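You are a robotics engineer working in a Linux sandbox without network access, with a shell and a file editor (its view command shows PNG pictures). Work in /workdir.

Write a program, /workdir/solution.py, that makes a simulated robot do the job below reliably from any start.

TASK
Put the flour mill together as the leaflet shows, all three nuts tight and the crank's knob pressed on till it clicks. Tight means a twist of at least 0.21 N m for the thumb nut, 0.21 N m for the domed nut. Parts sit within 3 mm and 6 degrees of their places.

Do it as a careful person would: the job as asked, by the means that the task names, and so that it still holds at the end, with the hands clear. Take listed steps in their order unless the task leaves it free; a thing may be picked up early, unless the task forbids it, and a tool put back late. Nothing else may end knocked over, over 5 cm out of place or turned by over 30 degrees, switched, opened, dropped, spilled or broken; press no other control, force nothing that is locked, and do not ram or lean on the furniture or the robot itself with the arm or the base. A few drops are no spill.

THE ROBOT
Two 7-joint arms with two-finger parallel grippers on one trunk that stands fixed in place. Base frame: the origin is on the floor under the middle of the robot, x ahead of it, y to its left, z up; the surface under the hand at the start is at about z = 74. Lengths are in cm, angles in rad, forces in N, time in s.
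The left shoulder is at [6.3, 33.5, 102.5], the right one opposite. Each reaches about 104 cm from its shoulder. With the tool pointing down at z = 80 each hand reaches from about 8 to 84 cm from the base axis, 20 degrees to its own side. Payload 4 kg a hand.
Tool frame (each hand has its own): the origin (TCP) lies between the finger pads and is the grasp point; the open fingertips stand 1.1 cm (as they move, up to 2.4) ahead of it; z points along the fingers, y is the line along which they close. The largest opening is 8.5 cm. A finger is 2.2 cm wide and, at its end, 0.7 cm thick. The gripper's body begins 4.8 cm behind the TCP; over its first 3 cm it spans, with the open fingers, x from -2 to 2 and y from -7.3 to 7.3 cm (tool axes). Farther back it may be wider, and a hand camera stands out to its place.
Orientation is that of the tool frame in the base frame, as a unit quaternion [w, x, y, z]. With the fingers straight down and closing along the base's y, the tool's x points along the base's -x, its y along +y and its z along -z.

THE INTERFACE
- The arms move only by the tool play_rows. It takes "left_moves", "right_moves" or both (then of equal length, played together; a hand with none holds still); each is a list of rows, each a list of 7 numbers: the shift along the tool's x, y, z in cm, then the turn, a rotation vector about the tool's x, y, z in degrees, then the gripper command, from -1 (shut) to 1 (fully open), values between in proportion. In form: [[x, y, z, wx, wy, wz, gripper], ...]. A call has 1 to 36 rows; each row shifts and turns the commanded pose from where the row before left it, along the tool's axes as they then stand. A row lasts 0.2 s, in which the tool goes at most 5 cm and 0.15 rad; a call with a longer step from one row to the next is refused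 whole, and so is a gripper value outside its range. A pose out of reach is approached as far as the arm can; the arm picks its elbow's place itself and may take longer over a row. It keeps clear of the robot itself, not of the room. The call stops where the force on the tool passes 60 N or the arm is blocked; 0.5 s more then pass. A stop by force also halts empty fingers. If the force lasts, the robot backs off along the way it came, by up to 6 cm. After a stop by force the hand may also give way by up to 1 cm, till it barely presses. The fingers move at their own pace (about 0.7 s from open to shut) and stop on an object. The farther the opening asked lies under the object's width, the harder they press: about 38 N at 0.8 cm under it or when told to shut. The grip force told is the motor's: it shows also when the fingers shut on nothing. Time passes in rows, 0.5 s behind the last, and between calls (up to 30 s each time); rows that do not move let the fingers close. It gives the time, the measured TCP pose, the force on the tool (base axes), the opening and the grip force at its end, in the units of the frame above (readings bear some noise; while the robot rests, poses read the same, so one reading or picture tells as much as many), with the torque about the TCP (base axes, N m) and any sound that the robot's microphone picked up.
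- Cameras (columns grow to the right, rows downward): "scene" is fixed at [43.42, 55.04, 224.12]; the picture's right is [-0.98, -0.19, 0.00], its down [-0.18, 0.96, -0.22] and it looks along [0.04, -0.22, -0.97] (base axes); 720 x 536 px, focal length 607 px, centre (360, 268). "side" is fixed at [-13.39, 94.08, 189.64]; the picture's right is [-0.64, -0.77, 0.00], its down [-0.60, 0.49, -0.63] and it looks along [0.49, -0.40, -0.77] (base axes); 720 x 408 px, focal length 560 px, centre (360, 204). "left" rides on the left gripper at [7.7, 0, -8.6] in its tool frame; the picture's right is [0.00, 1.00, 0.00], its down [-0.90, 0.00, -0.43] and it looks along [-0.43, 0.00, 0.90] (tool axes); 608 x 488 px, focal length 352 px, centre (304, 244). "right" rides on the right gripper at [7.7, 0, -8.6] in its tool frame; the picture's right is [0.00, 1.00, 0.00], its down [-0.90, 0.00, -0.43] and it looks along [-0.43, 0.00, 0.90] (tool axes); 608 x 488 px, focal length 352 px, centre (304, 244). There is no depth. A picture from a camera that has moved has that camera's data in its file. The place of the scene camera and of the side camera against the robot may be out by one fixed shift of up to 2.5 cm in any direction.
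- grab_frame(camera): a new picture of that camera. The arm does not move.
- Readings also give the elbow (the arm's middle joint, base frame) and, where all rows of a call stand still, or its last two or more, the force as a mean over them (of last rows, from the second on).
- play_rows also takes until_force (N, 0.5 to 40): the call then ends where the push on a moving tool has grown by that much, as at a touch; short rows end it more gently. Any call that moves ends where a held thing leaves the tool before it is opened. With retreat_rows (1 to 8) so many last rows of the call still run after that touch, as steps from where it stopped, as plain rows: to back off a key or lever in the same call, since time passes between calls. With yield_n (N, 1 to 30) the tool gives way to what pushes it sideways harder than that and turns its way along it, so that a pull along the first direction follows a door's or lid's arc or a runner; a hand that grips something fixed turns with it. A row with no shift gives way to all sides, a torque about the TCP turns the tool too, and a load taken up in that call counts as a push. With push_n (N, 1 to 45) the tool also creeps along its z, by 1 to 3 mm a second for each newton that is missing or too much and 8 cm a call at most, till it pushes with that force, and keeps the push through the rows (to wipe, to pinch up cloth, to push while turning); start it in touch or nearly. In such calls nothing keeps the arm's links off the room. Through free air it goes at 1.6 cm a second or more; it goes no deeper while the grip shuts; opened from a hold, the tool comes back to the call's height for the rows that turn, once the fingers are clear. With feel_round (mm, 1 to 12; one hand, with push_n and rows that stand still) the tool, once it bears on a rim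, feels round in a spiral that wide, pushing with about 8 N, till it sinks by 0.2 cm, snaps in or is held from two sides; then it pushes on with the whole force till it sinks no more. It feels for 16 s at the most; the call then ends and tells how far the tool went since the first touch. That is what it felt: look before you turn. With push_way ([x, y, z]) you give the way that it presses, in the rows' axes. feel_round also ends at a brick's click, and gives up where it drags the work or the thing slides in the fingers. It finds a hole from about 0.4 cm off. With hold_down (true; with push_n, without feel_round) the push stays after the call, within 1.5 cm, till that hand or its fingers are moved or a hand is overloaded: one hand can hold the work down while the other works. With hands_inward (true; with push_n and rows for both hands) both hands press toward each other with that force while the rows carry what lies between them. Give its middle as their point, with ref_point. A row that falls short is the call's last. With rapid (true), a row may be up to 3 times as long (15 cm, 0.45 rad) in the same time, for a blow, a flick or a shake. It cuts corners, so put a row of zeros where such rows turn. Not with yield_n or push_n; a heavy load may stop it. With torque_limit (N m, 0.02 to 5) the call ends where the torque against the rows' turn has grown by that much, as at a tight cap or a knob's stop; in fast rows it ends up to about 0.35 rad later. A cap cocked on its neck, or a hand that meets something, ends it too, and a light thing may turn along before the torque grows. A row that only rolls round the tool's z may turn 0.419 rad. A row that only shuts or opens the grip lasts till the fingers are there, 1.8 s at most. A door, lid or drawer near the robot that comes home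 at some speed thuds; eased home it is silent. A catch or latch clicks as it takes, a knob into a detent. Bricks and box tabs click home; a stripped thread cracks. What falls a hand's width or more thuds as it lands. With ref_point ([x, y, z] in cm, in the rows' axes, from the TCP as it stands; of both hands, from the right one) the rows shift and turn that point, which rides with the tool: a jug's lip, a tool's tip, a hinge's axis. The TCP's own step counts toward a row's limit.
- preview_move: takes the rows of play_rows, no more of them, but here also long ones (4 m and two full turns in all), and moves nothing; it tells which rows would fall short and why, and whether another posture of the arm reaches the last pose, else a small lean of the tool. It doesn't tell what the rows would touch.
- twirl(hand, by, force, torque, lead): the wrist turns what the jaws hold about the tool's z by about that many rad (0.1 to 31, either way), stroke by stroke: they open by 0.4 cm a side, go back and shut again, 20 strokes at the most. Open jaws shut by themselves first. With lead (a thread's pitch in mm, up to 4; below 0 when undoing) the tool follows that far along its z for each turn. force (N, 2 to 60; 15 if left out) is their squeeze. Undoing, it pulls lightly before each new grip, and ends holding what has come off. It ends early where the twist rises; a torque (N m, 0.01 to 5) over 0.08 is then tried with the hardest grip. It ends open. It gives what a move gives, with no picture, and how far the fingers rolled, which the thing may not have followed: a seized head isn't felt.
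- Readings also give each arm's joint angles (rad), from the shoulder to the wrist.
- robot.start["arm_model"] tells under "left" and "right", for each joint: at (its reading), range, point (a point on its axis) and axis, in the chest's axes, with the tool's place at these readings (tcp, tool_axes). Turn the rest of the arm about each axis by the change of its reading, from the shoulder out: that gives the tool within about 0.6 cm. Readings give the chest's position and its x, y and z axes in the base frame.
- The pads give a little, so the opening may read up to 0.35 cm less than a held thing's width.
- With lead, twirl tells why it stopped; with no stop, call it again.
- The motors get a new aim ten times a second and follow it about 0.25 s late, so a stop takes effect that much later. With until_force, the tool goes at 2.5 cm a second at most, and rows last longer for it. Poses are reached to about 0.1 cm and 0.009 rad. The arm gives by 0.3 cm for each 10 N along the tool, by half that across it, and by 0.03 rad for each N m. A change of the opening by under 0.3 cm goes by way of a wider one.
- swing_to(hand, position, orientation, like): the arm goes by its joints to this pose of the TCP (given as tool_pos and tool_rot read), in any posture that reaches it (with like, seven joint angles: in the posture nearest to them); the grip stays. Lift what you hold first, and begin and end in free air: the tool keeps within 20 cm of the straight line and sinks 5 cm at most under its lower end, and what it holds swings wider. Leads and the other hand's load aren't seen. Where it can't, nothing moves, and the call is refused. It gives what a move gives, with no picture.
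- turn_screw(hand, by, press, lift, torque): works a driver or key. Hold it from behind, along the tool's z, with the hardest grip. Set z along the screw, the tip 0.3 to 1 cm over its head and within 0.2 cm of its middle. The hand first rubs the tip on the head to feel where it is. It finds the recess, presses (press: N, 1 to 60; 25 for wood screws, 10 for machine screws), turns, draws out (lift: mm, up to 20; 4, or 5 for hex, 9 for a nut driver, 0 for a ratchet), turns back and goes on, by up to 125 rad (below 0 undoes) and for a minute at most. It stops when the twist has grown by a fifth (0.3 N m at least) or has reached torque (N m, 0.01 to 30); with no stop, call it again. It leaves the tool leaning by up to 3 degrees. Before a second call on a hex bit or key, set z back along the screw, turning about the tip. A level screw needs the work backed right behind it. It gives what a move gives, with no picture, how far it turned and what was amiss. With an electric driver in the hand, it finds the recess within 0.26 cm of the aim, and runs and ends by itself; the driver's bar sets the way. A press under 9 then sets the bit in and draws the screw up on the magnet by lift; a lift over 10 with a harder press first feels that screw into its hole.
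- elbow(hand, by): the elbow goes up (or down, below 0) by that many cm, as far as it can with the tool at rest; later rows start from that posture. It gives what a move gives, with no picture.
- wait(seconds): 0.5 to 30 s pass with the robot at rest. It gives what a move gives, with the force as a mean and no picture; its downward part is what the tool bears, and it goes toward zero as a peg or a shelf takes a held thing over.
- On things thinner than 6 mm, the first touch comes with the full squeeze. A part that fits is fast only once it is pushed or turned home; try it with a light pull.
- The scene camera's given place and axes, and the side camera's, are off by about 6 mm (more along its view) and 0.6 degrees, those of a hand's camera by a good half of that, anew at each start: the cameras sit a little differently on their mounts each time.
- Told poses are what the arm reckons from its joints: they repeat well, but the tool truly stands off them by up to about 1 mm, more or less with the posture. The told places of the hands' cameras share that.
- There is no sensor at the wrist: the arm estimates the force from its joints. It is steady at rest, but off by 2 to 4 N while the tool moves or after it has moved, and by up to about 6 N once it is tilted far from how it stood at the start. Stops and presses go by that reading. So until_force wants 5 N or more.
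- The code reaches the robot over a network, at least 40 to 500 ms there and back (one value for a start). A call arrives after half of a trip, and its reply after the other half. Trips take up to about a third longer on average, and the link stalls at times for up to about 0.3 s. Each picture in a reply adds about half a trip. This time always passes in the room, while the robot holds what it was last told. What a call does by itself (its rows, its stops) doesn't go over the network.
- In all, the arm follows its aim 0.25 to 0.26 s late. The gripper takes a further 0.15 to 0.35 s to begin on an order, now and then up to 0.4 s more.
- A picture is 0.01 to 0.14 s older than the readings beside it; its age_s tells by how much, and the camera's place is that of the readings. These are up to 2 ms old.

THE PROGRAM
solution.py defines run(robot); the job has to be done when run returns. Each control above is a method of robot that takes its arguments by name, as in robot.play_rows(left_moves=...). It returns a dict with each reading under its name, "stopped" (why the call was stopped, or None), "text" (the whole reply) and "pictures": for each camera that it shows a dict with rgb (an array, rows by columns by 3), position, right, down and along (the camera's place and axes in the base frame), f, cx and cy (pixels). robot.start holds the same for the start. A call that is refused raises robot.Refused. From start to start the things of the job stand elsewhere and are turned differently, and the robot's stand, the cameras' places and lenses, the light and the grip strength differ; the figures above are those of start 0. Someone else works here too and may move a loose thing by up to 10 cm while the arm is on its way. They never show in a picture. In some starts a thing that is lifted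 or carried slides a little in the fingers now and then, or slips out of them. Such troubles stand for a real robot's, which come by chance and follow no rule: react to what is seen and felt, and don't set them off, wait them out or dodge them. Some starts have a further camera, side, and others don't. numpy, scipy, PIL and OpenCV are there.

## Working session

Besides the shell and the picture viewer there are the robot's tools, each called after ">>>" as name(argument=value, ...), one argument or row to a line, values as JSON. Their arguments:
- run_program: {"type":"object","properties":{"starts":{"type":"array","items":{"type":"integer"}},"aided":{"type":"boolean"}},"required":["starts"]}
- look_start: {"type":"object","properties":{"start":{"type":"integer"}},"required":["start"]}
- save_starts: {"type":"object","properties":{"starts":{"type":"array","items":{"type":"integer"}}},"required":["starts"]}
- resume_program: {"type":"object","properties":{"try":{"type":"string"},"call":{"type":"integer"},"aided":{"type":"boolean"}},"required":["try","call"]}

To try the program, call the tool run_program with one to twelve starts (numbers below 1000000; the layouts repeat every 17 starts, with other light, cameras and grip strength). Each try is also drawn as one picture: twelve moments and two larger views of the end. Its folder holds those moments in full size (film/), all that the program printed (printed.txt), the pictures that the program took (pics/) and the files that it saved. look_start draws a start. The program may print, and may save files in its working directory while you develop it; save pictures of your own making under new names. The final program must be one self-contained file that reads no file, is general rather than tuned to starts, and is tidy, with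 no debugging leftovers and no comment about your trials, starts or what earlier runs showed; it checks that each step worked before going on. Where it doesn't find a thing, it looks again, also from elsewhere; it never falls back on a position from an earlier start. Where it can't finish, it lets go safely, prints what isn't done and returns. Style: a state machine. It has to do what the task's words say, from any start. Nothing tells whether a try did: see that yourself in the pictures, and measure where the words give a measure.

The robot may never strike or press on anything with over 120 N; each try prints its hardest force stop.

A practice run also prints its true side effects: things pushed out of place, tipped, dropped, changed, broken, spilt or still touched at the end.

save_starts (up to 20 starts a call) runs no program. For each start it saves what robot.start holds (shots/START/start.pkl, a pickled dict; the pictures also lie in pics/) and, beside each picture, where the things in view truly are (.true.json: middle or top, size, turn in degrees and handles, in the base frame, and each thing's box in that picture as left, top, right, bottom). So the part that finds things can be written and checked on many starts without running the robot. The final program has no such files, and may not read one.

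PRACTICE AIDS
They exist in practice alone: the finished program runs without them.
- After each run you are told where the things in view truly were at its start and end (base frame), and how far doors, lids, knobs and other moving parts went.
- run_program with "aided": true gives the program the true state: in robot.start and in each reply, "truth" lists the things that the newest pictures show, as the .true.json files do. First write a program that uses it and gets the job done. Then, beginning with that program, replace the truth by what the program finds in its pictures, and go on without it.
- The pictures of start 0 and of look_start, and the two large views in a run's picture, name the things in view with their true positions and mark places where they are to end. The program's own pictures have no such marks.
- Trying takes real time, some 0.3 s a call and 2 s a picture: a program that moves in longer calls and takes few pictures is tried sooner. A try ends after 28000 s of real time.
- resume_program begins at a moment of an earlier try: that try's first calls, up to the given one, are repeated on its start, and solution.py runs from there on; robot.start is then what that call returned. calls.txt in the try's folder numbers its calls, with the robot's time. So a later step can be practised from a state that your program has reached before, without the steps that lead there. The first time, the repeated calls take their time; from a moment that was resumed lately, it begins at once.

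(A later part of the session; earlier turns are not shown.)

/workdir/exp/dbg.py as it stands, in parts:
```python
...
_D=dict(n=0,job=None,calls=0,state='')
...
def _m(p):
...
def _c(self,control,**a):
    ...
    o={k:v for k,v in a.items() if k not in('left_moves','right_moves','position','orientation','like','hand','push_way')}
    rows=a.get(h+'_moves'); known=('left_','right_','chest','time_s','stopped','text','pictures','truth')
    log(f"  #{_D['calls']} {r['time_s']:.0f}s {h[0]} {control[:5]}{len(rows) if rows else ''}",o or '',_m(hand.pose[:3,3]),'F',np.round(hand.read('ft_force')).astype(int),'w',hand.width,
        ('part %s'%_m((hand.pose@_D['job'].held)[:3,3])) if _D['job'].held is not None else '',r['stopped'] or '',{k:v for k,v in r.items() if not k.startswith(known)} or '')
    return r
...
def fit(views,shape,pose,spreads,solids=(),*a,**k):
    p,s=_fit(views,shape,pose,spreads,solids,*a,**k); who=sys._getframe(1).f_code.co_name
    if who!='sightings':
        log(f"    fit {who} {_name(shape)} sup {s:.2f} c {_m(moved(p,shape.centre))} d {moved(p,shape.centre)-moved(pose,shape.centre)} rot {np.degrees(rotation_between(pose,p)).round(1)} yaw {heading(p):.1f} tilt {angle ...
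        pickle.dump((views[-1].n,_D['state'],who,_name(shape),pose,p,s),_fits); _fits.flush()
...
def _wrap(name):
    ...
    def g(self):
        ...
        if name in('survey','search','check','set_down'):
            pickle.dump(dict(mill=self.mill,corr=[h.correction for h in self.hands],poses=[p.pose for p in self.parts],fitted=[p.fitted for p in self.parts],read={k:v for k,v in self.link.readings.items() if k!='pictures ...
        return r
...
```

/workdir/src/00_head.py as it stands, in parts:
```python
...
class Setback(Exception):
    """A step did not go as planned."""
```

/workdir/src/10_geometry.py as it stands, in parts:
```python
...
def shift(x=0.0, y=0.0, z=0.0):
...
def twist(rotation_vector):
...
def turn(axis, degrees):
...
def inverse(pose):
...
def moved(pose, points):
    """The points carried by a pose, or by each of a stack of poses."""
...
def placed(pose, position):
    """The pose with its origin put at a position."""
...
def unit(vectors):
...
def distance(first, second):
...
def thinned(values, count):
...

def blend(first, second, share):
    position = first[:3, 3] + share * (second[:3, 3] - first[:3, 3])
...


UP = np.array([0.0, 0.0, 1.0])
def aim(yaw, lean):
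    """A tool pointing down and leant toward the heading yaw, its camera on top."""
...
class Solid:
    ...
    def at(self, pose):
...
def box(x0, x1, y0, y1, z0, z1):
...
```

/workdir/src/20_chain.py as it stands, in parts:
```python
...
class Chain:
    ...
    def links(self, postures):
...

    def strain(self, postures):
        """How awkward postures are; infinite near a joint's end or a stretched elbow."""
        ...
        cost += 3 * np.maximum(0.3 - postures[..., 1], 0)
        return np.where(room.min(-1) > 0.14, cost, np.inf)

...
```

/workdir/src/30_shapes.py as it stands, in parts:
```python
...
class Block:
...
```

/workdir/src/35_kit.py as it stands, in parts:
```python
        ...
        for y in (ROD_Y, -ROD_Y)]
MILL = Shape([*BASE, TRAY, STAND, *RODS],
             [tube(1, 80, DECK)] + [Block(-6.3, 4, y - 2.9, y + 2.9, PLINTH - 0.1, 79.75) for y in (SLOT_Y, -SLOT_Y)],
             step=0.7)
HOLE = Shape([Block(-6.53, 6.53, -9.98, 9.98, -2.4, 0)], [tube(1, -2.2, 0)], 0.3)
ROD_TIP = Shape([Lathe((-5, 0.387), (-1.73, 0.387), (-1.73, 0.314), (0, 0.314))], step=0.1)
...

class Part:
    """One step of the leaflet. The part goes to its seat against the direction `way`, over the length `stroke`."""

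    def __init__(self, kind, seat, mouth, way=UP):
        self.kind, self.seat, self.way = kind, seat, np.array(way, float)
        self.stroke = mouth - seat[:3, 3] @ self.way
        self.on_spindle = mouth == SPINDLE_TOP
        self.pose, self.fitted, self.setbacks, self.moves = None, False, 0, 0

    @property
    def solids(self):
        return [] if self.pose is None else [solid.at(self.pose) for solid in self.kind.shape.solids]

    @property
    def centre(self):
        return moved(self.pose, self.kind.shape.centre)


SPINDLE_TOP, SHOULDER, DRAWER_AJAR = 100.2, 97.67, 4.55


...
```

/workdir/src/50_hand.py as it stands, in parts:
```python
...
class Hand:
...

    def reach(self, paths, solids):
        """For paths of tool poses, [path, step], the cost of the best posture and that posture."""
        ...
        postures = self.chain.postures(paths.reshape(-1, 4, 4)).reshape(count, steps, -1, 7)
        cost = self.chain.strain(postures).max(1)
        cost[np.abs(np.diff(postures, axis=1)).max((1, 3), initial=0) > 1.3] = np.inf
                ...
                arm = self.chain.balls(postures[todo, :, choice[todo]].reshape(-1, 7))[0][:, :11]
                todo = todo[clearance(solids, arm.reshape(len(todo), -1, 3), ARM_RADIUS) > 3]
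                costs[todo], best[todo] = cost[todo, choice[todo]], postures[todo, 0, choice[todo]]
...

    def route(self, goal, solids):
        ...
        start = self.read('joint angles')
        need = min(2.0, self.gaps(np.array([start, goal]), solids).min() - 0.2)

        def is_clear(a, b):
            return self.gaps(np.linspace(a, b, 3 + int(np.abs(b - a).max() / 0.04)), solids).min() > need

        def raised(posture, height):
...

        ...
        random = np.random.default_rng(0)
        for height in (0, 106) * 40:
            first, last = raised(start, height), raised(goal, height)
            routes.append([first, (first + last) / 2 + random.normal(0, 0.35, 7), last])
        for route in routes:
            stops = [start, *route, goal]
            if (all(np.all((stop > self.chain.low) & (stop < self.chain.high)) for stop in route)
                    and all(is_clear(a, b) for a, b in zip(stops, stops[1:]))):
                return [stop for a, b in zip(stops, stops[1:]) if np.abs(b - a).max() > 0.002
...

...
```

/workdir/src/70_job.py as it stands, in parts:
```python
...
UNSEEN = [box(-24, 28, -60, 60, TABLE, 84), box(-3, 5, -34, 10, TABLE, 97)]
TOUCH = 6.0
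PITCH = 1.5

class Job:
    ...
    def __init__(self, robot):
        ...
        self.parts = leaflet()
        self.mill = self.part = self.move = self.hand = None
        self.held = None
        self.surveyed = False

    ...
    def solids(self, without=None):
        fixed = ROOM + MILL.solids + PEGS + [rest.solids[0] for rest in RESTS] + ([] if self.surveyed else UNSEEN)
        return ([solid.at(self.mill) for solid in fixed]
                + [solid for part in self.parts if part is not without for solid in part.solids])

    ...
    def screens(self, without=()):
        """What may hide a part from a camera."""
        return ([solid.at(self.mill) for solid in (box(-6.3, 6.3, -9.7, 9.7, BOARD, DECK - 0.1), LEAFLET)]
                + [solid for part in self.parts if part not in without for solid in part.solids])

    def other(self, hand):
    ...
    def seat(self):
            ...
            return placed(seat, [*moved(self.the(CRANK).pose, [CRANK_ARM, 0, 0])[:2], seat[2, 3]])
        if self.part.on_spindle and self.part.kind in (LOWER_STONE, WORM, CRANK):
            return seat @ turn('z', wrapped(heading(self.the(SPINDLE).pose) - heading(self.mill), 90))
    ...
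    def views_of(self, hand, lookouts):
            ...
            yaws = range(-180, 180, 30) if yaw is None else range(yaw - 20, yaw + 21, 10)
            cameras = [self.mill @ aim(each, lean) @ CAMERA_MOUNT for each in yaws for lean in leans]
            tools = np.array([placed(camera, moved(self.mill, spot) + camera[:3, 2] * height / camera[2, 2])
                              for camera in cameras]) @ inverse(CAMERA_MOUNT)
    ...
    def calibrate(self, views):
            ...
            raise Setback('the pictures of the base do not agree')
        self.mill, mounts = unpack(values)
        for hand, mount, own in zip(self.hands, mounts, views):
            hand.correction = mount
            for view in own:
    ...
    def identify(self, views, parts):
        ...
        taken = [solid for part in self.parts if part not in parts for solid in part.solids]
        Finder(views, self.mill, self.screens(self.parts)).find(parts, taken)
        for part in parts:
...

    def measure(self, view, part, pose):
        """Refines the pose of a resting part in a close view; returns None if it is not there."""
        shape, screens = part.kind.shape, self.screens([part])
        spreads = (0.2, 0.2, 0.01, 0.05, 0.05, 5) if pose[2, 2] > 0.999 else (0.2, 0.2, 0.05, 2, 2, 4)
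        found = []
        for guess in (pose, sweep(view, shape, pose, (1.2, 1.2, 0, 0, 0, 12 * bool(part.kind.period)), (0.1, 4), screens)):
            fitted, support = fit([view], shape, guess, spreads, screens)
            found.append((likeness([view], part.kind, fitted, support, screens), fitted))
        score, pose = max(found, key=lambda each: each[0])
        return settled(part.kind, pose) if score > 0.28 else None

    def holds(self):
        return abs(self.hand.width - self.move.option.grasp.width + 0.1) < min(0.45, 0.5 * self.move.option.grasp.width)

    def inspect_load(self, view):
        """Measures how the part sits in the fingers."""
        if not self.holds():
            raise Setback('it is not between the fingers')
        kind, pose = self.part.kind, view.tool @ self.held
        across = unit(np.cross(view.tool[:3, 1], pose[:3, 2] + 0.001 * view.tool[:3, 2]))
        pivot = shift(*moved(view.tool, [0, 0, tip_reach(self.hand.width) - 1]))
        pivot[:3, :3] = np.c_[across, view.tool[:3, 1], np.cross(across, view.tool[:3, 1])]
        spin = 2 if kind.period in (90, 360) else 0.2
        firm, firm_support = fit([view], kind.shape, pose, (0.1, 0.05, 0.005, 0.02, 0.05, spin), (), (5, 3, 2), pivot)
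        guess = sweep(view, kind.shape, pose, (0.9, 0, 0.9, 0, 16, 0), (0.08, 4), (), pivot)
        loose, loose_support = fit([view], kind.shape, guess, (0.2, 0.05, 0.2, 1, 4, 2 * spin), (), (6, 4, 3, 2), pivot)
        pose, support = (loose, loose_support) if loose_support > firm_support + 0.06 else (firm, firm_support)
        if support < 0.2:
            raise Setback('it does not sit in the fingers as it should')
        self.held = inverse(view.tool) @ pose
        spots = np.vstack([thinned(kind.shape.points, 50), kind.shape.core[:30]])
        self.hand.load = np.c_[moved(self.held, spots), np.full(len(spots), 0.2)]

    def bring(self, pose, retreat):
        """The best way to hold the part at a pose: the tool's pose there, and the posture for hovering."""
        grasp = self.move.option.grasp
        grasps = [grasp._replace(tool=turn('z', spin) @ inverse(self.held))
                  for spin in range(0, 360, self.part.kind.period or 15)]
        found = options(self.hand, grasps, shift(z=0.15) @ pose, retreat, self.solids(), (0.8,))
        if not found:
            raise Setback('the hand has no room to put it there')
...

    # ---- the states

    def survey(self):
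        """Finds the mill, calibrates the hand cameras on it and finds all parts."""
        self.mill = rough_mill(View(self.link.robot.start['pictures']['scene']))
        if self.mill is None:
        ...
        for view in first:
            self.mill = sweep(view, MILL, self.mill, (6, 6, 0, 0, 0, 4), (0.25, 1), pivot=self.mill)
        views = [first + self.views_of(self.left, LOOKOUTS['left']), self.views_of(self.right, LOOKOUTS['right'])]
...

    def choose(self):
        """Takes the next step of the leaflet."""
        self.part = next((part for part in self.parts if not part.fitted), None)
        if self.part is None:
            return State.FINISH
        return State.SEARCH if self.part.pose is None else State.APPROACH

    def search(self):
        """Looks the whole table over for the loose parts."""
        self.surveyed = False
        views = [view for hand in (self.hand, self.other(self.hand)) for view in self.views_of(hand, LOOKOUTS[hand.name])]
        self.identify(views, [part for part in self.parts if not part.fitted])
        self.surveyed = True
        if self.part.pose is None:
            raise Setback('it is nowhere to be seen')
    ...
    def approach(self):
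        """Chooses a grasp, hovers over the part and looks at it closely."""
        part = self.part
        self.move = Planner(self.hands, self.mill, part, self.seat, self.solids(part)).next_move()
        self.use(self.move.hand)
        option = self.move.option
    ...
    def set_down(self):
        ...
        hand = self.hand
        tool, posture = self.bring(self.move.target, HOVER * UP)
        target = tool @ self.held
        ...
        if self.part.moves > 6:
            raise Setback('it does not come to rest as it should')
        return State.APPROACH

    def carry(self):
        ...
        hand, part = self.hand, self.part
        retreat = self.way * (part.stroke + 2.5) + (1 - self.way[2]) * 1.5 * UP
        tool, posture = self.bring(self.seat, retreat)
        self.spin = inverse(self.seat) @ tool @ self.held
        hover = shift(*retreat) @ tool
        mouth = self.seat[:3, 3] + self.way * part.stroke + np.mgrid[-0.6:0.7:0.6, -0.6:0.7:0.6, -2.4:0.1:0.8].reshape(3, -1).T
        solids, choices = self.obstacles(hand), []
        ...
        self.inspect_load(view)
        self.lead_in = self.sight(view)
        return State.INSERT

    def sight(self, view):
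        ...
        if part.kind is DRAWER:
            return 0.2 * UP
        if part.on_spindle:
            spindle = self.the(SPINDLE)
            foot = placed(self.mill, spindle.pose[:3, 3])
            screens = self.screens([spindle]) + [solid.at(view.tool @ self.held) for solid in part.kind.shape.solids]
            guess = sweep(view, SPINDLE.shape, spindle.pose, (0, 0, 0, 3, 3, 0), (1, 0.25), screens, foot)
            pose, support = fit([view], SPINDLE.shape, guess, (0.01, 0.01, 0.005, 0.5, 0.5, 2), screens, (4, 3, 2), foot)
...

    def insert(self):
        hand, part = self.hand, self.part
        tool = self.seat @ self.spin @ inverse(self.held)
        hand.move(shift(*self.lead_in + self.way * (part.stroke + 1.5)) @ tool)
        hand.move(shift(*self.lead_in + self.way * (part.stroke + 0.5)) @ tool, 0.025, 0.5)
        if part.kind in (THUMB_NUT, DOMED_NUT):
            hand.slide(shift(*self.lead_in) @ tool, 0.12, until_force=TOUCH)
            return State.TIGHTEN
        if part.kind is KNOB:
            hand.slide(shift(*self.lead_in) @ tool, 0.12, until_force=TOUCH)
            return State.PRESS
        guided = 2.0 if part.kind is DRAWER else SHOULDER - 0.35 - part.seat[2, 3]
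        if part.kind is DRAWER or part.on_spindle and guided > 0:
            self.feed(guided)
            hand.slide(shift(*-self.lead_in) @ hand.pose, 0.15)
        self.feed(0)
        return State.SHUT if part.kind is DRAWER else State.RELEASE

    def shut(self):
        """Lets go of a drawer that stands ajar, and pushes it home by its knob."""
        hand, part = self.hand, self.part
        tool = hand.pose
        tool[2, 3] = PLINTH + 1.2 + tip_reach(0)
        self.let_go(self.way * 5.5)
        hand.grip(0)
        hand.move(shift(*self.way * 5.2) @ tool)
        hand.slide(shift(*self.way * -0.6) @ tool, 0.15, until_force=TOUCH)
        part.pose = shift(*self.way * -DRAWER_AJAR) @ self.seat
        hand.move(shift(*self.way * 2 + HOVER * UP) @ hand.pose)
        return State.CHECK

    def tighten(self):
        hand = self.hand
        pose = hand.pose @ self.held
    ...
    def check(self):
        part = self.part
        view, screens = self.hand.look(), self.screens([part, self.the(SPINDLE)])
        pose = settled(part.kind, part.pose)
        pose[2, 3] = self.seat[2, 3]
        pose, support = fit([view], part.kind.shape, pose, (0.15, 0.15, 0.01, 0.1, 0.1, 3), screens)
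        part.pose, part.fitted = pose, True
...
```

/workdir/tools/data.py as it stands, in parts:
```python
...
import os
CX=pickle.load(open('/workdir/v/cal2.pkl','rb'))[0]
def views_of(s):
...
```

```bash
cd /workdir && python - <<'E'
def edit(f,*pairs):
    s=open(f).read()
    for a,b in pairs:
        assert a in s,(f,a)
        s=s.replace(a,b)
    open(f,'w').write(s)
edit('src/35_kit.py',
('''MILL = Shape([*BASE, TRAY, STAND, *RODS],
             [tube(1, 80, DECK)] + [Block(-6.3, 4, y - 2.9, y + 2.9, PLINTH - 0.1, 79.75) for y in (SLOT_Y, -SLOT_Y)],
             step=0.7)
''','''OPENINGS = [tube(1, 80, DECK)] + [Block(-6.3, 4, y - 2.9, y + 2.9, PLINTH - 0.1, 79.75) for y in (SLOT_Y, -SLOT_Y)]
BODY = Shape([*BASE, *RODS], OPENINGS, 0.5)
MILL = Shape([*BASE, *RODS, TRAY, STAND], OPENINGS, 0.7)
'''),
('''        self.on_spindle = mouth == SPINDLE_TOP
        self.pose, self.fitted, self.setbacks, self.moves = None, False, 0, 0
''','''        self.on_spindle = mouth == SPINDLE_TOP
        clear = self.way * (self.stroke + 1)
        self.lane = np.vstack([line(0 * UP, clear), line(clear, clear + (5 - 3.5 * self.way[2]) * UP)])
        self.pose, self.fitted, self.setbacks, self.moves = None, False, 0, 0
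'''))
edit('src/10_geometry.py',('''def blend(''','''def line(first, second):
    """Points every 1.5 cm or less from one point to another."""
    return np.linspace(first, second, 2 + int(np.linalg.norm(second - first) / 1.5))


def blend('''))
open('src/40_vision.py','a').write('''

def refit(view, shape, pose, spreads, limits, solids=(), pivot=None):
    """Refines a pose that is most likely right to within `spreads`, but may have changed by up to `limits`."""
    near = fit([view], shape, pose, spreads, solids, (5, 3, 2), pivot)
    guess = sweep(view, shape, pose, limits, (0.1, min(4.0, 15 / shape.size)), solids, pivot)
    wider = np.where(limits, np.maximum(spreads, [0.2, 0.2, 0.2, 3, 3, 3]), spreads)
    far = fit([view], shape, guess, wider, solids, (5, 3, 2, 2), pivot)
    return far if far[1] > near[1] + 0.06 else near
''')
edit('exp/dbg.py',("known=('left_','right_',","known=('left','right',"),
("        ('part %s'%_m((hand.pose@_D['job'].held)[:3,3])) if _D['job'].held is not None else '',r['stopped'] or '',","        ('part %s'%_m((hand.pose@_D['job'].held)[:3,3])) if _D['job'].held is not None else '','TOUCH' if 'as much as was asked' in (r['stopped'] or '') else r['stopped'] or '',"),
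("who=sys._getframe(1).f_code.co_name\n","who=sys._getframe(1).f_code.co_name\n    if who=='refit': who=sys._getframe(2).f_code.co_name\n"),
("dict(mill=self.mill,corr","dict(mill=self.mill,tray=self.tray,corr"))
E
cat > src/60_planner.py <<'E'


# ---------------------------------------------------------------- choosing grasps

# A grasp that works at one place: the fingers' opening, and the posture in which to hover before it.
Option = namedtuple('Option', 'cost grasp opening posture')
# A pick with one hand, and where to set the part down; None means its seat.
Move = namedtuple('Move', 'cost hand option target')
HOVER = 6.0
STRAIGHT_UP = line(0 * UP, HOVER * UP)


def options(hand, grasps, pose, lane, solids, slacks=(2.2, 0.8), margin=0.25):
    """The grasps of a part at a pose from which the hand can draw back through the offsets of `lane`."""
    tools = pose @ np.array([grasp.tool for grasp in grasps])
    widths = np.array([grasp.width for grasp in grasps])
    costs = np.array([grasp.cost for grasp in grasps]) + 6 * np.abs(tools[:, 2, 1])
    openings = np.zeros(len(grasps))
    sensible = (tools[:, 2, 2] < 0.1) & (np.abs(tools[:, 2, 1]) < 0.3)
    for width, (rank, slack) in itertools.product(set(widths), enumerate(slacks)):
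        rows = np.flatnonzero(sensible & (widths == width) & (openings == 0))
        balls = np.vstack([hand_balls(min(width + slack, WIDEST)), hand_balls(width)])
        pads = balls[:, 3] < 0.4
        room = np.full(len(grasps), 1.5)
        for offset in lane:
            centres = moved(tools[rows], balls[:, :3]) + offset
            room[rows] = np.minimum(room[rows], clearance(solids, centres[:, ~pads], balls[~pads, 3], 1.5))
            rows = rows[np.minimum(room[rows], clearance(solids, centres[:, pads], balls[pads, 3], 0.5) + 0.17) > margin]
        openings[rows] = min(width + slack, WIDEST)
        costs[rows] += 1.5 * rank + 1.2 * (1.5 - room[rows]) ** 2
    rows = np.flatnonzero(openings)
    if not len(rows):
        return []
    strains, postures = hand.reach(np.stack([shift(*lane[-1]) @ tools[rows], tools[rows]], 1), solids, margin)
    return sorted((Option(costs[row] + strain, grasps[row], openings[row], posture)
                   for row, strain, posture in zip(rows, strains, postures) if np.isfinite(strain)),
                  key=lambda option: option.cost)


class Planner:
    """Finds the next move that brings a part nearer to its seat: straight there, or to a free spot of the tray."""

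    def __init__(self, hands, tray, part, seat, lane, solids):
        self.hands, self.tray, self.kind, self.solids = hands, tray, part.kind, solids
        self.upright, self.centre = part.pose[2, 2] > 0.999, moved(inverse(tray), part.centre)
        spots = np.vstack([thinned(self.kind.shape.points, 150), self.kind.shape.core[:50]])
        clear = {}
        for grasp in self.kind.grasps:
            if grasp.family not in clear:
                balls = hand_balls(grasp.width)
                balls = balls[balls[:, 2] < -2]
                gaps = np.linalg.norm(moved(grasp.tool, balls[:, :3])[:, None] - spots, axis=2) - balls[:, 3:]
                clear[grasp.family] = gaps.min() > 0.1
        self.grasps = [grasp for grasp in self.kind.grasps if clear[grasp.family]]
        self.start = self.place(part.pose)
        straight = [grasp for grasp in self.grasps if self.kind not in NUTS or grasp.tool[2, 2] < -0.99]
        self.seat = self.place(seat, straight, lane, (0.8,))

    def place(self, pose, grasps=None, lane=STRAIGHT_UP, slacks=(2.2, 0.8)):
        """The best option at a pose for each hand and each distinct way to hold the part."""
        return {(hand, option.grasp.family, option.grasp.spin % (self.kind.period or 1)): option for hand in self.hands
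                for option in options(hand, grasps or self.grasps, pose, lane, self.solids, slacks)[::-1]}

    @staticmethod
    def link(first, second, target=None, onward=0.0):
        moves = [Move(first[key].cost + second[key].cost + onward, key[0], first[key], target)
                 for key in first if key in second]
        return min(moves, key=lambda move: move.cost, default=Move(np.inf, None, None, None))

    def stages(self, spot, attitudes):
        """The part resting at a spot of the tray in each of the attitudes, with its options there."""
        shape, found = self.kind.shape, []
        for attitude in attitudes:
            pose = attitude @ shift(*-shape.centre)
            pose = self.tray @ shift(*spot[:2], BOARD - moved(pose, shape.points)[:, 2].min()) @ pose
            if clearance(self.solids, moved(pose, shape.points) + 0.7 * UP) > 0.6:
                found.append((pose, self.place(pose)))
        return found

    def free_spots(self, aside):
        """Roomy spots of the tray, those near the mill's front first; aside, they keep off that front."""
        spots = np.array([(x, y, BOARD + 1.3) for x in (-15, -12, -8, -4, 0) for y in range(-38, 39, 2)])
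        standing = [solid for solid in self.solids if solid.pose[2, 3] > BOARD]
        room = clearance(standing, moved(self.tray, spots)[:, None], enough=3.5 + self.kind.shape.size / 2)
        merit = room - 0.1 * np.abs(spots[:, 1])
        if aside:
            merit[(np.abs(spots[:, 1]) < 11 + self.kind.shape.size / 2)
                  | (np.linalg.norm(spots - self.centre, axis=1) < 6)] = -np.inf
        for _ in range(4):
            best = spots[merit.argmax()]
            merit[np.linalg.norm(spots - best, axis=1) < 7] = -np.inf
            yield best

    def next_move(self, aside=False):
        best = self.link(self.start, self.seat if self.upright and not aside else {})
        period = self.kind.period
        spins = [turn('z', yaw) for yaw in range(0, period or 1, 30 if period == 90 else 45)]
        for spot in self.free_spots(aside):
            if best.cost < (11 if best.target is None else 21) or not self.start:
                break
            upright = [(pose, place, 5 if aside else self.link(place, self.seat).cost + 5)
                       for pose, place in self.stages(spot, spins)]
            moves = [best] + [self.link(self.start, place, pose, onward) for pose, place, onward in upright]
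            if all(np.isinf(move.cost) for move in moves):
                lying = [turn('z', yaw) @ side for yaw in range(0, 360, 45) for side in self.kind.lying[:1]]
                for pose, place in self.stages(spot, lying):
                    rest = min((self.link(place, then).cost + onward for _, then, onward in upright), default=np.inf)
                    moves.append(self.link(self.start, place, pose, rest / 2 + 5))
            best = min(moves, key=lambda move: move.cost)
        return best
E
python - <<'E'
import os; os.chdir('/workdir')
open('tools/ed.py','w').write('''def edit(f,*pairs):
    s=open(f).read()
    for a,b in pairs:
        assert a in s,(f,a)
        s=s.replace(a,b)
    open(f,'w').write(s)
def between(f,a,b,new):
    s=open(f).read(); i=s.index(a); j=s.index(b,i+1) if b else len(s)
    open(f,'w').write(s[:i]+new+s[j:])
''')
exec(open('tools/ed.py').read())
edit('src/35_kit.py',("\n\n\nclass Part:","\nNUTS = THUMB_NUT, DOMED_NUT\nKEYED = LOWER_STONE, WORM, CRANK\n\n\nclass Part:"))
edit('src/20_chain.py',("def strain(self, postures):","def strain(self, postures, least=0.14):"),("room.min(-1) > 0.14","room.min(-1) > least"))
edit('src/50_hand.py',("def reach(self, paths, solids):","def reach(self, paths, solids, margin=0.25):"),("cost = self.chain.strain(postures).max(1)","cost = self.chain.strain(postures, 0.08 + margin / 4).max(1)"),("ARM_RADIUS) > 3]","ARM_RADIUS) > 2 + 4 * margin]"))
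J='src/70_job.py'
edit(J,("self.mill = self.part = self.move = self.hand = None\n        self.held = None\n","self.tray = self.mill = self.part = self.move = self.hand = None\n        self.held = self.goal = self.lead_in = None\n"),
("TOUCH = 6.0\n","TOUCH = 7.0\nPECKS = sorted((0.05 * np.array([i + j / 2, 0.87 * j]) for i in range(-4, 5) for j in range(-4, 5)), key=np.linalg.norm)[:37]\n"),
('''        fixed = ROOM + MILL.solids + PEGS + [rest.solids[0] for rest in RESTS] + ([] if self.surveyed else UNSEEN)
        return ([solid.at(self.mill) for solid in fixed]
''','''        fixed = ROOM + PEGS + [block.solids[0] for block in (TRAY, STAND, *RESTS)] + ([] if self.surveyed else UNSEEN)
        return ([solid.at(self.tray) for solid in fixed] + [solid.at(self.mill) for solid in BODY.solids]
'''),
('''        return ([solid.at(self.mill) for solid in (box(-6.3, 6.3, -9.7, 9.7, BOARD, DECK - 0.1), LEAFLET)]
                + [solid for part in self.parts if part not in without for solid in part.solids])
''','''        solids = [box(-6.3, 6.3, -9.7, 9.7, BOARD, DECK - 0.1).at(self.mill), LEAFLET.at(self.tray)]
        if self.held is not None:
            solids += [solid.at(self.hand.pose @ self.held) for solid in self.part.kind.shape.solids]
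        return solids + [solid for part in self.parts if part not in without for solid in part.solids]
'''),
('''    @property
    def way(self):
''','''    @property
    def loose(self):
        return [part for part in self.parts if not part.fitted]

    @property
    def lane(self):
        return self.part.lane @ self.mill[:3, :3].T

    @property
    def way(self):
'''),
("if self.part.on_spindle and self.part.kind in (LOWER_STONE, WORM, CRANK):","if self.part.kind in KEYED:"),
("cameras = [self.mill @ aim(each","cameras = [self.tray @ aim(each"),("placed(camera, moved(self.mill, spot)","placed(camera, moved(self.tray, spot)"),
("        self.mill, mounts = unpack(values)\n","        self.mill, mounts = unpack(values)\n        self.tray = self.mill\n"),
("Finder(views, self.mill,","Finder(views, self.tray,"),
("        self.mill = rough_mill(","        self.tray = self.mill = rough_mill("),("            self.mill = sweep(view, MILL","            self.tray = self.mill = sweep(view, MILL"))
between(J,"    def measure(self","    # ---- the states",'''    def measure(self, view, part, pose):
        """Refines the pose of a resting part in a close view; returns None if it is not there."""
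        screens = self.screens([part])
        spreads = (0.2, 0.2, 0.01, 0.05, 0.05, 5) if pose[2, 2] > 0.999 else (0.2, 0.2, 0.05, 2, 2, 4)
        pose, support = refit(view, part.kind.shape, pose, spreads, (1.2, 1.2, 0, 0, 0, 12 * bool(part.kind.period)), screens)
        return settled(part.kind, pose) if likeness([view], part.kind, pose, support, screens) > 0.28 else None

    def track(self, view):
        """Follows the base, which can slide on the tray, with all that is fitted to it."""
        pose, support = refit(view, BODY, self.mill, (0.1, 0.1, 1e-4, 1e-4, 1e-4, 0.3), (1.5, 1.5, 0, 0, 0, 6),
                              self.screens()[1:], self.mill)
        if support > 0.35:
            for part in self.parts:
                if part.fitted:
                    part.pose = pose @ inverse(self.mill) @ part.pose
            self.mill = pose

    def holds(self):
        return abs(self.hand.width - self.move.option.grasp.width + 0.1) < min(0.45, 0.5 * self.move.option.grasp.width)

    def inspect_load(self, view):
        """Measures how the part sits in the fingers."""
        if not self.holds():
            raise Setback('it is not between the fingers')
        kind, pose = self.part.kind, view.tool @ self.held
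        across = unit(np.cross(view.tool[:3, 1], pose[:3, 2] + 0.001 * view.tool[:3, 2]))
        pivot = shift(*moved(view.tool, [0, 0, tip_reach(self.hand.width) - 1]))
        pivot[:3, :3] = np.c_[across, view.tool[:3, 1], np.cross(across, view.tool[:3, 1])]
        spreads = 0.1, 0.05, 0.005, 0.02, 0.05, 2 if kind.period in (90, 360) else 0.2
        pose, support = refit(view, kind.shape, pose, spreads, (0.9, 0, 0.9, 0, 16, 0), (), pivot)
        if support < 0.2:
            raise Setback('it does not sit in the fingers as it should')
        self.held = inverse(view.tool) @ pose
        spots = np.vstack([thinned(kind.shape.points, 50), kind.shape.core[:30]])
        self.hand.load = np.c_[moved(self.held, spots), np.full(len(spots), 0.2)]

    def planner(self, more=()):
        return Planner(self.hands, self.tray, self.part, self.seat, self.lane, [*self.solids(self.part), *more])

    def nearest(self, points):
        """The loose part, other than the current one, that is nearest to the points, and its gap."""
        gaps = [(part, clearance(part.solids, points)) for part in self.loose if part is not self.part]
        return min(gaps, key=lambda each: each[1], default=(None, np.inf))

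    def bring(self, pose, lane):
        """The best way to hold the part at a pose: the tool's pose there, and the posture for hovering."""
        grasp = self.move.option.grasp
        grasps = [grasp._replace(tool=turn('z', spin) @ inverse(self.held))
                  for spin in range(0, 360, self.part.kind.period or 5)]
        for margin in (0.25, -0.15):
            for option in options(self.hand, grasps, pose, lane, self.solids(), (0.8,), margin):
                return pose @ option.grasp.tool, option.posture
        raise Setback('the hand has no room to put it there')

    def let_go(self, retreat):
        self.part.pose = self.hand.pose @ self.held
        self.hand.grip(self.hand.width + 0.9)
        self.held, self.hand.load = None, np.zeros((0, 4))
        self.hand.move(shift(*retreat) @ self.hand.pose)

    def tool_at(self, height):
        """The tool's pose that holds the part at a height over its seat, on the line through the mouth as it was seen."""
        share = np.clip(height / max(self.part.stroke - 3.2, 0.1), 0, 1) if self.part.on_spindle else 1.0
        if self.part.kind in (CRANK, DOMED_NUT):
            share = 1.0
        return shift(*self.way * height + share * self.lead_in) @ self.goal @ inverse(self.held)

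    def advance(self, length):
        """Moves the part on by a length, or until it touches; tells whether it got on at all."""
        before = self.height
        stopped = self.hand.slide(self.tool_at(before - length), 0.2, until_force=TOUCH)
        if not self.holds():
            raise Setback('it slipped out')
        return self.height < before - min(0.15, length / 2) or not stopped and length > 0.6

    def peck(self):
        """Lifts a part that has caught and sets it down on the spots nearby, until it goes on."""
        caught, goal = self.height, self.goal
        turns = (0, 4, -4, 8, -8) if self.part.kind in KEYED else (0,)
        trials = sorted(itertools.product(PECKS, turns), key=lambda each: np.linalg.norm(each[0]) + abs(each[1]) / 70)
        for offset, degrees in trials[:45]:
            self.goal = shift(*offset) @ goal @ turn('z', degrees)
            self.hand.slide(self.tool_at(caught + 0.5))
            self.hand.slide(self.tool_at(caught + 0.2), 0.15)
            self.advance(0.75)
            if self.height < caught - 0.25:
                return
        raise Setback('it does not go on')

''')
between(J,"    def choose(self","    def search(self",'''    def choose(self):
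        """Takes the next step of the leaflet, unless another part has to be moved first."""
        if not self.loose:
            return State.FINISH
        if not self.the(SPINDLE).fitted:
            finished = [solid.at(self.mill @ part.seat) for part in self.parts[2:] for solid in part.kind.shape.solids]
            for self.part in self.loose[1:]:
                if (self.part.pose is not None and clearance(finished, self.part.centre[None], enough=15) < 15
                        and not self.planner(finished).start and self.planner().start):
                    return State.APPROACH
        self.part = self.loose[0]
        return State.SEARCH if self.part.pose is None else State.APPROACH

''')
between(J,"        part = self.part\n        self.move = Planner(","        self.use(self.move.hand)",'''        planner = self.planner()
        self.move = planner.next_move(aside=self.part is not self.loose[0])
        if self.part is self.loose[0]:
            outline = thinned(self.part.kind.shape.points, 150)
            neighbour, gap = self.nearest(moved(self.part.pose, outline) if planner.seat and self.move.hand is None
                                          else (moved(self.seat, outline) + self.lane[:, None]).reshape(-1, 3))
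            if gap < (0.4 if self.move.hand else 6):
                self.part = neighbour
                self.move = self.planner().next_move(aside=True)
        if self.move.hand is None:
            raise Setback('no grasp suits it')
        part = self.part
''')
edit(J,("self.bring(self.move.target, HOVER * UP)","self.bring(self.move.target, STRAIGHT_UP)"),
("            raise Setback('it does not come to rest as it should')\n        return State.APPROACH","            raise Setback('it does not come to rest as it should')\n        return State.CHOOSE"),
('''        retreat = self.way * (part.stroke + 2.5) + (1 - self.way[2]) * 1.5 * UP
        tool, posture = self.bring(self.seat, retreat)
        self.spin = inverse(self.seat) @ tool @ self.held
        hover = shift(*retreat) @ tool
''','''        tool, posture = self.bring(self.seat, self.lane)
        spin = inverse(self.seat) @ tool @ self.held
        hover = shift(*self.lane[-1]) @ tool
'''),
("        self.lead_in = self.sight(view)\n","        self.track(view)\n        self.lead_in = self.sight(view)\n        self.goal = self.seat @ spin\n"),
("            screens = self.screens([spindle]) + [solid.at(view.tool @ self.held) for solid in part.kind.shape.solids]\n","            screens = self.screens([spindle])\n"),
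("            return 0.2 * UP\n","            return 0.15 * UP\n"))
between(J,"    def insert(self","    def tighten(self",'''    def insert(self):
        hand, part = self.hand, self.part
        hand.move(shift(*self.lane[-1] - self.way * part.stroke) @ self.tool_at(part.stroke))
        hand.move(self.tool_at(part.stroke + 1))
        for height in (0.6, 0.25):
            hand.slide(self.tool_at(part.stroke + height), 0.15)
        if part.kind in NUTS or part.kind is KNOB:
            while self.height > 0 and self.advance(0.7):
                pass
            return State.TIGHTEN if part.kind in NUTS else State.PRESS
        while self.height > 0.25:
            if not any(self.advance(min(1.2, self.height + 0.1)) for _ in range(2)):
                self.peck()
        if part.kind is DRAWER:
            return State.SHUT
        self.advance(0.7)
        return State.RELEASE

    def shut(self):
        """Lets go of a drawer that stands ajar, and pushes it home by its knob."""
        hand, part = self.hand, self.part
        tool = self.tool_at(0)
        tool[2, 3] = PLINTH + 1.2 + tip_reach(0)
        self.let_go(self.way * 5.5)
        hand.grip(0)
        hand.move(shift(*self.way * 5.2) @ tool)
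        hand.slide(shift(*self.way * 0.8) @ tool, 0.3)
        hand.slide(shift(*self.way * -0.3) @ tool, 0.1, until_force=TOUCH)
        part.pose = shift(*self.way * -DRAWER_AJAR) @ self.seat
        hand.move(shift(*self.way * 6 + HOVER * UP) @ hand.pose)
        return State.CHECK

''')
edit(J,("        view, screens = self.hand.look(), self.screens([part, self.the(SPINDLE)])\n        pose = settled(part.kind, part.pose)\n","        view, screens = self.hand.look(), self.screens([part, self.the(SPINDLE)])\n        self.track(view)\n        pose = settled(part.kind, part.pose)\n"))
E
cat > tools/sim.py <<'E'
"""kinematic dry run: python tools/sim.py STARTS"""
import off,types,time,traceback
from data import *
from find1 import KN
G=vars(off)
class Fake:
    Refused=KeyError
    def __init__(s,st):
        s.start=st; s.r={k:v for k,v in st.items() if k!='pictures'}; s.n=0; s.looks=0; s.notes=[]
    def hand(s,h): return getattr(s.job,h)
    def T(s,h): return s.hand(h).chain.links(np.array([s.r[h+'_joint angles']]))[2][0]
    def set(s,h,q):
        s.r=dict(s.r); s.r[h+'_joint angles']=list(q); T=s.T(h); s.r[h+'_tool_pos']=T[:3,3]; s.r[h+'_tool_rot']=quaternion(T); s.r['stopped']=None; s.r['text']=''
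        c=s.hand(h).chain
        if min((q-c.low).min(),(c.high-q).min())<0: s.note('limit')
        return s.r
    def note(s,t):
        t=f'{t}:{s.job.part.kind.name[:5] if s.job.part else ""}:{s.state}'
        if t not in s.notes: s.notes.append(t)
    def swing_to(s,hand,like,**k): s.n+=1; return s.set(hand,np.array(like))
    def play_rows(s,left_moves=None,right_moves=None,**k):
        s.n+=1; h='left' if left_moves else 'right'; H=s.hand(h); T=s.T(h); q=np.array(s.r[h+'_joint angles']); j=s.job; stop=None
        for row in left_moves or right_moves:
            T=T@shift(*row[:3])@twist(np.radians(row[3:6])); q=H.chain.polished(q,T); s.set(h,q)
            if distance(T,s.T(h))>.2: s.note('short')
            if s.state=='insert' and j.height<0.01 and 'until_force' in k: stop='touch'; break
        L=H.load; H.load=np.zeros((0,4)); op=H.opening; H.opening=0
        g=H.gaps(q[None],j.obstacles(H,j.part))[0]; H.load=L; H.opening=op
        if g<-.12: s.note(f'hit{g:.1f}')
        w=(row[6]+1)/2*WIDEST
        if w<.01: w=j.move.option.grasp.width if (s.state=='pick' or j.held is not None) and H is j.hand else getattr(j,'fake_width',0)
        s.r[h+'_gripper_width']=w; s.r['stopped']=stop; s.r['text']='click' if s.state=='press' else ''
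        return s.r
    def twirl(s,hand,**k): s.r['stopped']='tight'; return s.r
    def wait(s,**k): return s.r
    def grab_frame(s,camera):
        s.looks+=1; C=s.T(camera)@CAMERA_MOUNT
        return dict(pictures={camera:dict(s.start['pictures'][camera],position=C[:3,3],right=C[:3,0],down=C[:3,1],along=C[:3,2])})
G['fit']=lambda v,sh,p,*a,**k:(p,.9); G['sweep']=lambda v,sh,p,*a,**k:p; G['likeness']=lambda *a:.9
def setup(s):
    st=pickle.load(open(f'shots/{s%17}/start.pkl','rb')); R=Fake(st); j=R.job=Job(R); j.tray=j.mill=views_of(s)[0].mill; j.surveyed=True; R.state=''
    for h in('left','right'): j.link.readings=R.set(h,np.array(st[h+'_joint angles']))
    for n,p in pickle.load(open(f'v/found{s}.pkl','rb')):
        if p is not None: next(q for q in j.parts if q.kind is KN[n] and q.pose is None).pose=settled(KN[n],p)
    j.the(SPINDLE).pose=j.mill@shift(2.7,-17.2,75.2)
    if s==10: j.the(DOMED_NUT).pose=j.mill@shift(13,-28,76.2)@turn('x',180)
    return R,j
def go(R,j,tag):
    t0=time.time(); state=State.CHOOSE; o=''
    while state is not State.END:
        R.state=state.name.lower()
        try: state=getattr(j,R.state)()
        except Setback as e: o+=f' !!{R.state} {j.part.kind.name}: {e}'; break
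        if state is State.PICK: m=j.move; o+=f" {j.part.kind.name[:3]}{'' if j.part is j.loose[0] else '*'}:{m.hand.name[0]}{m.option.grasp.family[3]}"
    print(tag,f'{time.time()-t0:.0f}s calls {R.n} looks {R.looks}',o if '-v' in sys.argv or '!!' in o else '',*R.notes,flush=True)
if __name__=='__main__':
    for s in ARGS: go(*setup(s),s)
E
cat > tools/par.sh <<'E'
#!/bin/bash
# par.sh tool [flags]: runs the tool on all saved layouts in two processes
export OMP_NUM_THREADS=1 OPENBLAS_NUM_THREADS=1; t=$1; shift
python tools/$t.py 0 1 2 3 4 5 7 "$@" > /tmp/a.txt 2>&1 & python tools/$t.py 8 9 10 11 13 14 15 "$@" >/tmp/b.txt 2>&1; wait; cat /tmp/a.txt /tmp/b.txt
E
chmod +x tools/par.sh; tools/par.sh sim
```

```text
0 53s calls 576 looks 90  hit-0.2:bridg:insert hit-0.2:bridg:release hit-0.2:domed:insert hit-0.2:domed:tighten hit-0.2:domed:release
1 5s calls 9 looks 2  dra:l0 !!carry drawer: the left arm has no clear way
2 3s calls 9 looks 2  dra:l0 !!carry drawer: the left arm has no clear way
3 16s calls 50 looks 9  fee*:r-15 dra:l0 dra:l0 !!carry drawer: the left arm has no clear way
4 4s calls 9 looks 2  dra:l0 !!carry drawer: the left arm has no clear way
5 7s calls 26 looks 5  thu*:l15 dra:l15 !!carry drawer: the left arm has no clear way
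7 9s calls 35 looks 6  dra:l0 dra:l-15 !!carry drawer: the left arm has no clear way
8 3s calls 9 looks 2  dra:l0 !!carry drawer: the left arm has no clear way
9 61s calls 595 looks 90  hit-0.2:bridg:insert hit-0.2:bridg:release
10 5s calls 9 looks 2  dra:l0 !!carry drawer: the left arm has no clear way
11 3s calls 9 looks 2  dra:l0 !!carry drawer: the left arm has no clear way
13 3s calls 9 looks 2  dra:l0 !!carry drawer: the left arm has no clear way
14 4s calls 0 looks 0  !!approach drawer: no grasp suits it
15 5s calls 35 looks 6  dra:l0 dra:l-15 !!carry drawer: the left arm has no clear way
```

```bash
cd /workdir && export OMP_NUM_THREADS=1 OPENBLAS_NUM_THREADS=1; cat > tools/t3.py <<'E'
from sim import *
_r=Hand.route
def r(self,goal,solids):
    try: return _r(self,goal,solids)
    except Setback:
        a=self.read('joint angles'); Q=np.linspace(a,goal,12); print(a,goal); print(self.gaps(Q,solids)); print(self.chain.links(Q)[2][:,:3,3].T); print(self.load.min(0),self.load.max(0))
        for h in (94,104,112):
            def raised(posture, height):
                pose = self.chain.links(posture[None])[2][0]
                return self.chain.polished(posture, shift(z=max(height - pose[2, 3], 0)) @ pose)
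            f,l=raised(a,h),raised(goal,h); print(h,f,l)
            for x,y in((a,f),(f,l),(l,goal)): print(self.gaps(np.linspace(x,y,8),solids))
        raise
Hand.route=r
go(*setup(1),1)
E
python tools/t3.py & python tools/find1.py 14; wait
```

```text
[-0.173  0.645  0.282  1.681 -0.225  0.848 -2.594] [ 0.463  0.449  0.79   2.228 -0.529  0.657 -2.433]
[ 2.586  2.039  0.911 -0.148 -1.195 -1.414 -1.425 -1.384 -1.337 -1.28  -0.584  0.82 ]
[[51.317 50.275 49.186 48.057 46.891 45.689 44.455 43.188 41.889 40.559 39.195 37.798]
 [49.629 48.201 46.849 45.566 44.346 43.185 42.077 41.018 40.002 39.025 38.085 37.177]
 [84.157 84.086 84.045 84.031 84.036 84.054 84.08  84.109 84.135 84.155 84.163 84.157]]
[-8.05  -2.8   -0.543  0.2  ] [3.46  2.8   2.957 0.2  ]
94 [-0.146  0.511  0.323  1.552 -0.174  1.108 -2.636] [ 0.712  0.236  1.021  2.077 -0.247  0.954 -2.7  ]
[2.586 2.546 2.523 2.585 2.65  2.904 3.177 3.468]
[3.468 2.669 2.246 0.543 0.723 2.568 4.871 6.   ]
[6.    6.    5.937 4.536 3.125 1.734 0.626 0.82 ]
104 [-0.127  0.432  0.361  1.343 -0.151  1.393 -2.66 ] [ 1.069  0.069  1.299  1.857 -0.07   1.266 -2.891]
[2.586 2.495 2.597 3.124 3.689 5.347 6.    6.   ]
[6.    6.    5.934 5.8   6.    6.    6.    6.   ]
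[6.    6.    5.665 5.301 5.18  4.836 1.816 0.82 ]
112 [-0.12   0.42   0.406  1.108 -0.162  1.643 -2.661] [ 0.666 -0.007  0.807  1.627  0.005  1.519 -3.001]
[2.586 2.631 3.292 4.186 5.936 6.    6.    6.   ]
[6. 6. 6. 6. 6. 6. 6. 6.]
[6.    6.    6.    5.403 5.28  5.183 2.184 0.82 ]
1 5s calls 9 looks 2  dra:l0 !!carry drawer: the left arm has no clear way
14 55s  70 54 79 69 61 89 83 50 89 87 81 83 81 81 72 52(0) 75(0)
```

```bash
cd /workdir && python - <<'E'
exec(open('tools/ed.py').read())
edit('src/50_hand.py',('''        need = min(2.0, self.gaps(np.array([start, goal]), solids).min() - 0.2)

        def is_clear(a, b):
            return self.gaps(np.linspace(a, b, 3 + int(np.abs(b - a).max() / 0.04)), solids).min() > need
''','''        tight = np.minimum(self.gaps(np.array([start, goal]), solids) - 0.1, 0.3)

        def is_clear(a, b, widening):
            postures = np.linspace(a, b, 3 + int(np.abs(b - a).max() / 0.03))
            away = np.linalg.norm(postures[:, None] - [start, goal], axis=2)
            return np.all(self.gaps(postures, solids) > np.minimum((tight + widening * away).min(1), 2.5))
'''),
("        for route in routes:\n","        for widening, route in itertools.product((5, 1), routes):\n"),
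("is_clear(a, b) for","is_clear(a, b, widening) for"),("(0, 106) * 40","(0, 106) * 20"))
E
tools/par.sh sim
```

```text
0 47s calls 572 looks 90  hit-0.2:bridg:insert hit-0.2:bridg:release hit-0.2:domed:insert hit-0.2:domed:tighten hit-0.2:domed:release
1 8s calls 36 looks 6  dra:l0 dra:l0 !!carry drawer: the left arm has no clear way
2 3s calls 9 looks 2  dra:l0 !!carry drawer: the left arm has no clear way
3 51s calls 524 looks 84  hit-0.2:bridg:insert hit-0.2:bridg:release hit-0.2:domed:insert hit-0.2:domed:tighten hit-0.2:domed:release
4 7s calls 36 looks 6  dra:l0 dra:l-15 !!carry drawer: the left arm has no clear way
5 37s calls 524 looks 84  hit-0.2:bridg:insert hit-0.2:bridg:release hit-0.2:domed:insert hit-0.2:domed:tighten hit-0.2:domed:release
7 7s calls 35 looks 6  dra:l0 dra:l-15 !!carry drawer: the left arm has no clear way
8 3s calls 9 looks 2  dra:l0 !!carry drawer: the left arm has no clear way
9 54s calls 590 looks 90  hit-0.2:bridg:insert hit-0.2:bridg:release
10 4s calls 9 looks 2  dra:l0 !!carry drawer: the left arm has no clear way
11 35s calls 527 looks 84  hit-0.2:bridg:insert hit-0.2:bridg:release
13 3s calls 9 looks 2  dra:l0 !!carry drawer: the left arm has no clear way
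14 5s calls 9 looks 2  dra:l0 !!carry drawer: the left arm has no clear way
15 5s calls 35 looks 6  dra:l0 dra:l-15 !!carry drawer: the left arm has no clear way
```

```bash
cd /workdir && export OMP_NUM_THREADS=1 OPENBLAS_NUM_THREADS=1; sed -i 's/go(\*setup(1),1)/go(*setup(2),2)/; s/(94,104,112)/(104,)/' tools/t3.py; python tools/t3.py
```

```text
[-0.176  0.565  0.315  1.85  -0.242  0.764 -2.522] [ 0.265  0.31   0.522  2.37  -0.31   0.522 -2.635]
[ 2.575  2.021  1.107  0.163 -0.921 -1.04  -1.037 -1.044 -1.067 -1.098 -0.667  0.82 ]
[[46.239 45.286 44.273 43.201 42.071 40.887 39.649 38.359 37.019 35.63  34.193 32.709]
 [49.565 48.227 46.929 45.672 44.456 43.281 42.148 41.058 40.009 39.004 38.042 37.124]
 [84.157 84.222 84.276 84.318 84.348 84.364 84.366 84.353 84.326 84.284 84.227 84.157]]
[-8.05  -2.8   -0.543  0.2  ] [3.46  2.8   2.957 0.2  ]
104 [-0.084  0.323  0.432  1.511 -0.137  1.338 -2.614] [ 0.992 -0.188  0.987  1.971  0.164  1.278 -3.202]
[2.575 2.458 2.543 3.07  3.624 5.29  6.    6.   ]
[6. 6. 6. 6. 6. 6. 6. 6.]
[6.    6.    5.928 5.611 5.439 4.841 1.794 0.82 ]
2 2s calls 9 looks 2  dra:l0 !!carry drawer: the left arm has no clear way
```

```bash
cd /workdir && python - <<'E'
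exec(open('tools/ed.py').read())
between('src/50_hand.py',"        def raised(posture, height):","        raise Setback(f'the {self.name} arm has no clear way')",'''        def raised(posture, height):
            pose = self.chain.links(posture[None])[2][0]
            choices = self.chain.postures(shift(z=height - pose[2, 3]) @ pose[None])[0]
            costs = np.linalg.norm(choices - posture, axis=1) + 0.05 * self.chain.strain(choices)
            return choices[costs.argmin()] if height > pose[2, 3] + 1 and np.isfinite(costs.min()) else posture

        routes, climb, descent, random = [[]], [start], [goal], np.random.default_rng(0)
        for height in (90, 97, 104, 112):
            climb, descent = climb + [raised(climb[-1], height)], [raised(descent[0], height)] + descent
            routes += [[descent[0]], [climb[-1]], [climb[-1], descent[0]], climb + descent]
        for level in (0, 2, 3, 4) * 10:
            middle = (climb[level] + descent[-1 - level]) / 2 + random.normal(0, 0.35, 7)
            middle = np.clip(middle, self.chain.low + 0.2, self.chain.high - 0.2)
            routes.append([*climb[:level + 1], middle, *descent[-1 - level:]])
        for widening, route in itertools.product((5, 1), routes):
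            stops = [start, *route, goal]
            swings = [(a, b) for a, b in zip(stops, stops[1:]) if np.abs(b - a).max() > 0.002]
            if all(is_clear(a, b, widening) for a, b in swings):
                return [stop for a, b in swings for stop in self.legs(a, b)]
''')
E
tools/par.sh sim
```

```text
0 39s calls 584 looks 90  hit-0.2:bridg:insert hit-0.2:bridg:release hit-0.2:domed:insert hit-0.2:domed:tighten hit-0.2:domed:release
1 31s calls 508 looks 78  hit-0.2:bridg:insert hit-0.2:bridg:release hit-0.2:domed:insert hit-0.2:domed:tighten hit-0.2:domed:release
2 13s calls 108 looks 16  dra:l0 dra:l0 bea:l-15 spi:l-35 !!approach lower millstone: the left arm has no clear way
3 43s calls 535 looks 84  hit-0.2:bridg:insert hit-0.2:bridg:release hit-0.2:domed:insert hit-0.2:domed:tighten hit-0.2:domed:release
4 46s calls 552 looks 84  hit-0.2:bridg:insert hit-0.2:bridg:release
5 33s calls 530 looks 84  hit-0.2:bridg:insert hit-0.2:bridg:release hit-0.2:domed:insert hit-0.2:domed:tighten hit-0.2:domed:release
7 36s calls 581 looks 90  hit-0.2:bridg:insert hit-0.2:bridg:release hit-0.2:domed:insert hit-0.2:domed:tighten hit-0.2:domed:release
8 35s calls 596 looks 87  hit-0.2:bridg:insert hit-0.2:bridg:release hit-0.2:domed:insert hit-0.2:domed:tighten hit-0.2:domed:release
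9 47s calls 606 looks 90  hit-0.2:bridg:insert hit-0.2:bridg:release
10 10s calls 41 looks 6  dra:l0 dra:l0 !!carry drawer: the left arm has no clear way
11 28s calls 532 looks 84  hit-0.2:bridg:insert hit-0.2:bridg:release
13 63s calls 587 looks 87  hit-0.2:bridg:insert hit-0.2:bridg:release
14 38s calls 524 looks 81  hit-0.2:bridg:insert hit-0.2:bridg:release
15 36s calls 657 looks 96  hit-0.2:bridg:insert hit-0.2:bridg:release hit-0.2:domed:insert hit-0.2:domed:tighten hit-0.2:domed:release
```

```bash
cd /workdir && cat > tools/build.sh <<'E'
#!/bin/bash
cd /workdir; cat src/*.py exp/dbg.py $1 > solution.py; python -c "import ast;ast.parse(open('solution.py').read())"; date
E
chmod +x tools/build.sh; tools/build.sh
```

```text
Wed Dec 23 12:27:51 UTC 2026
```

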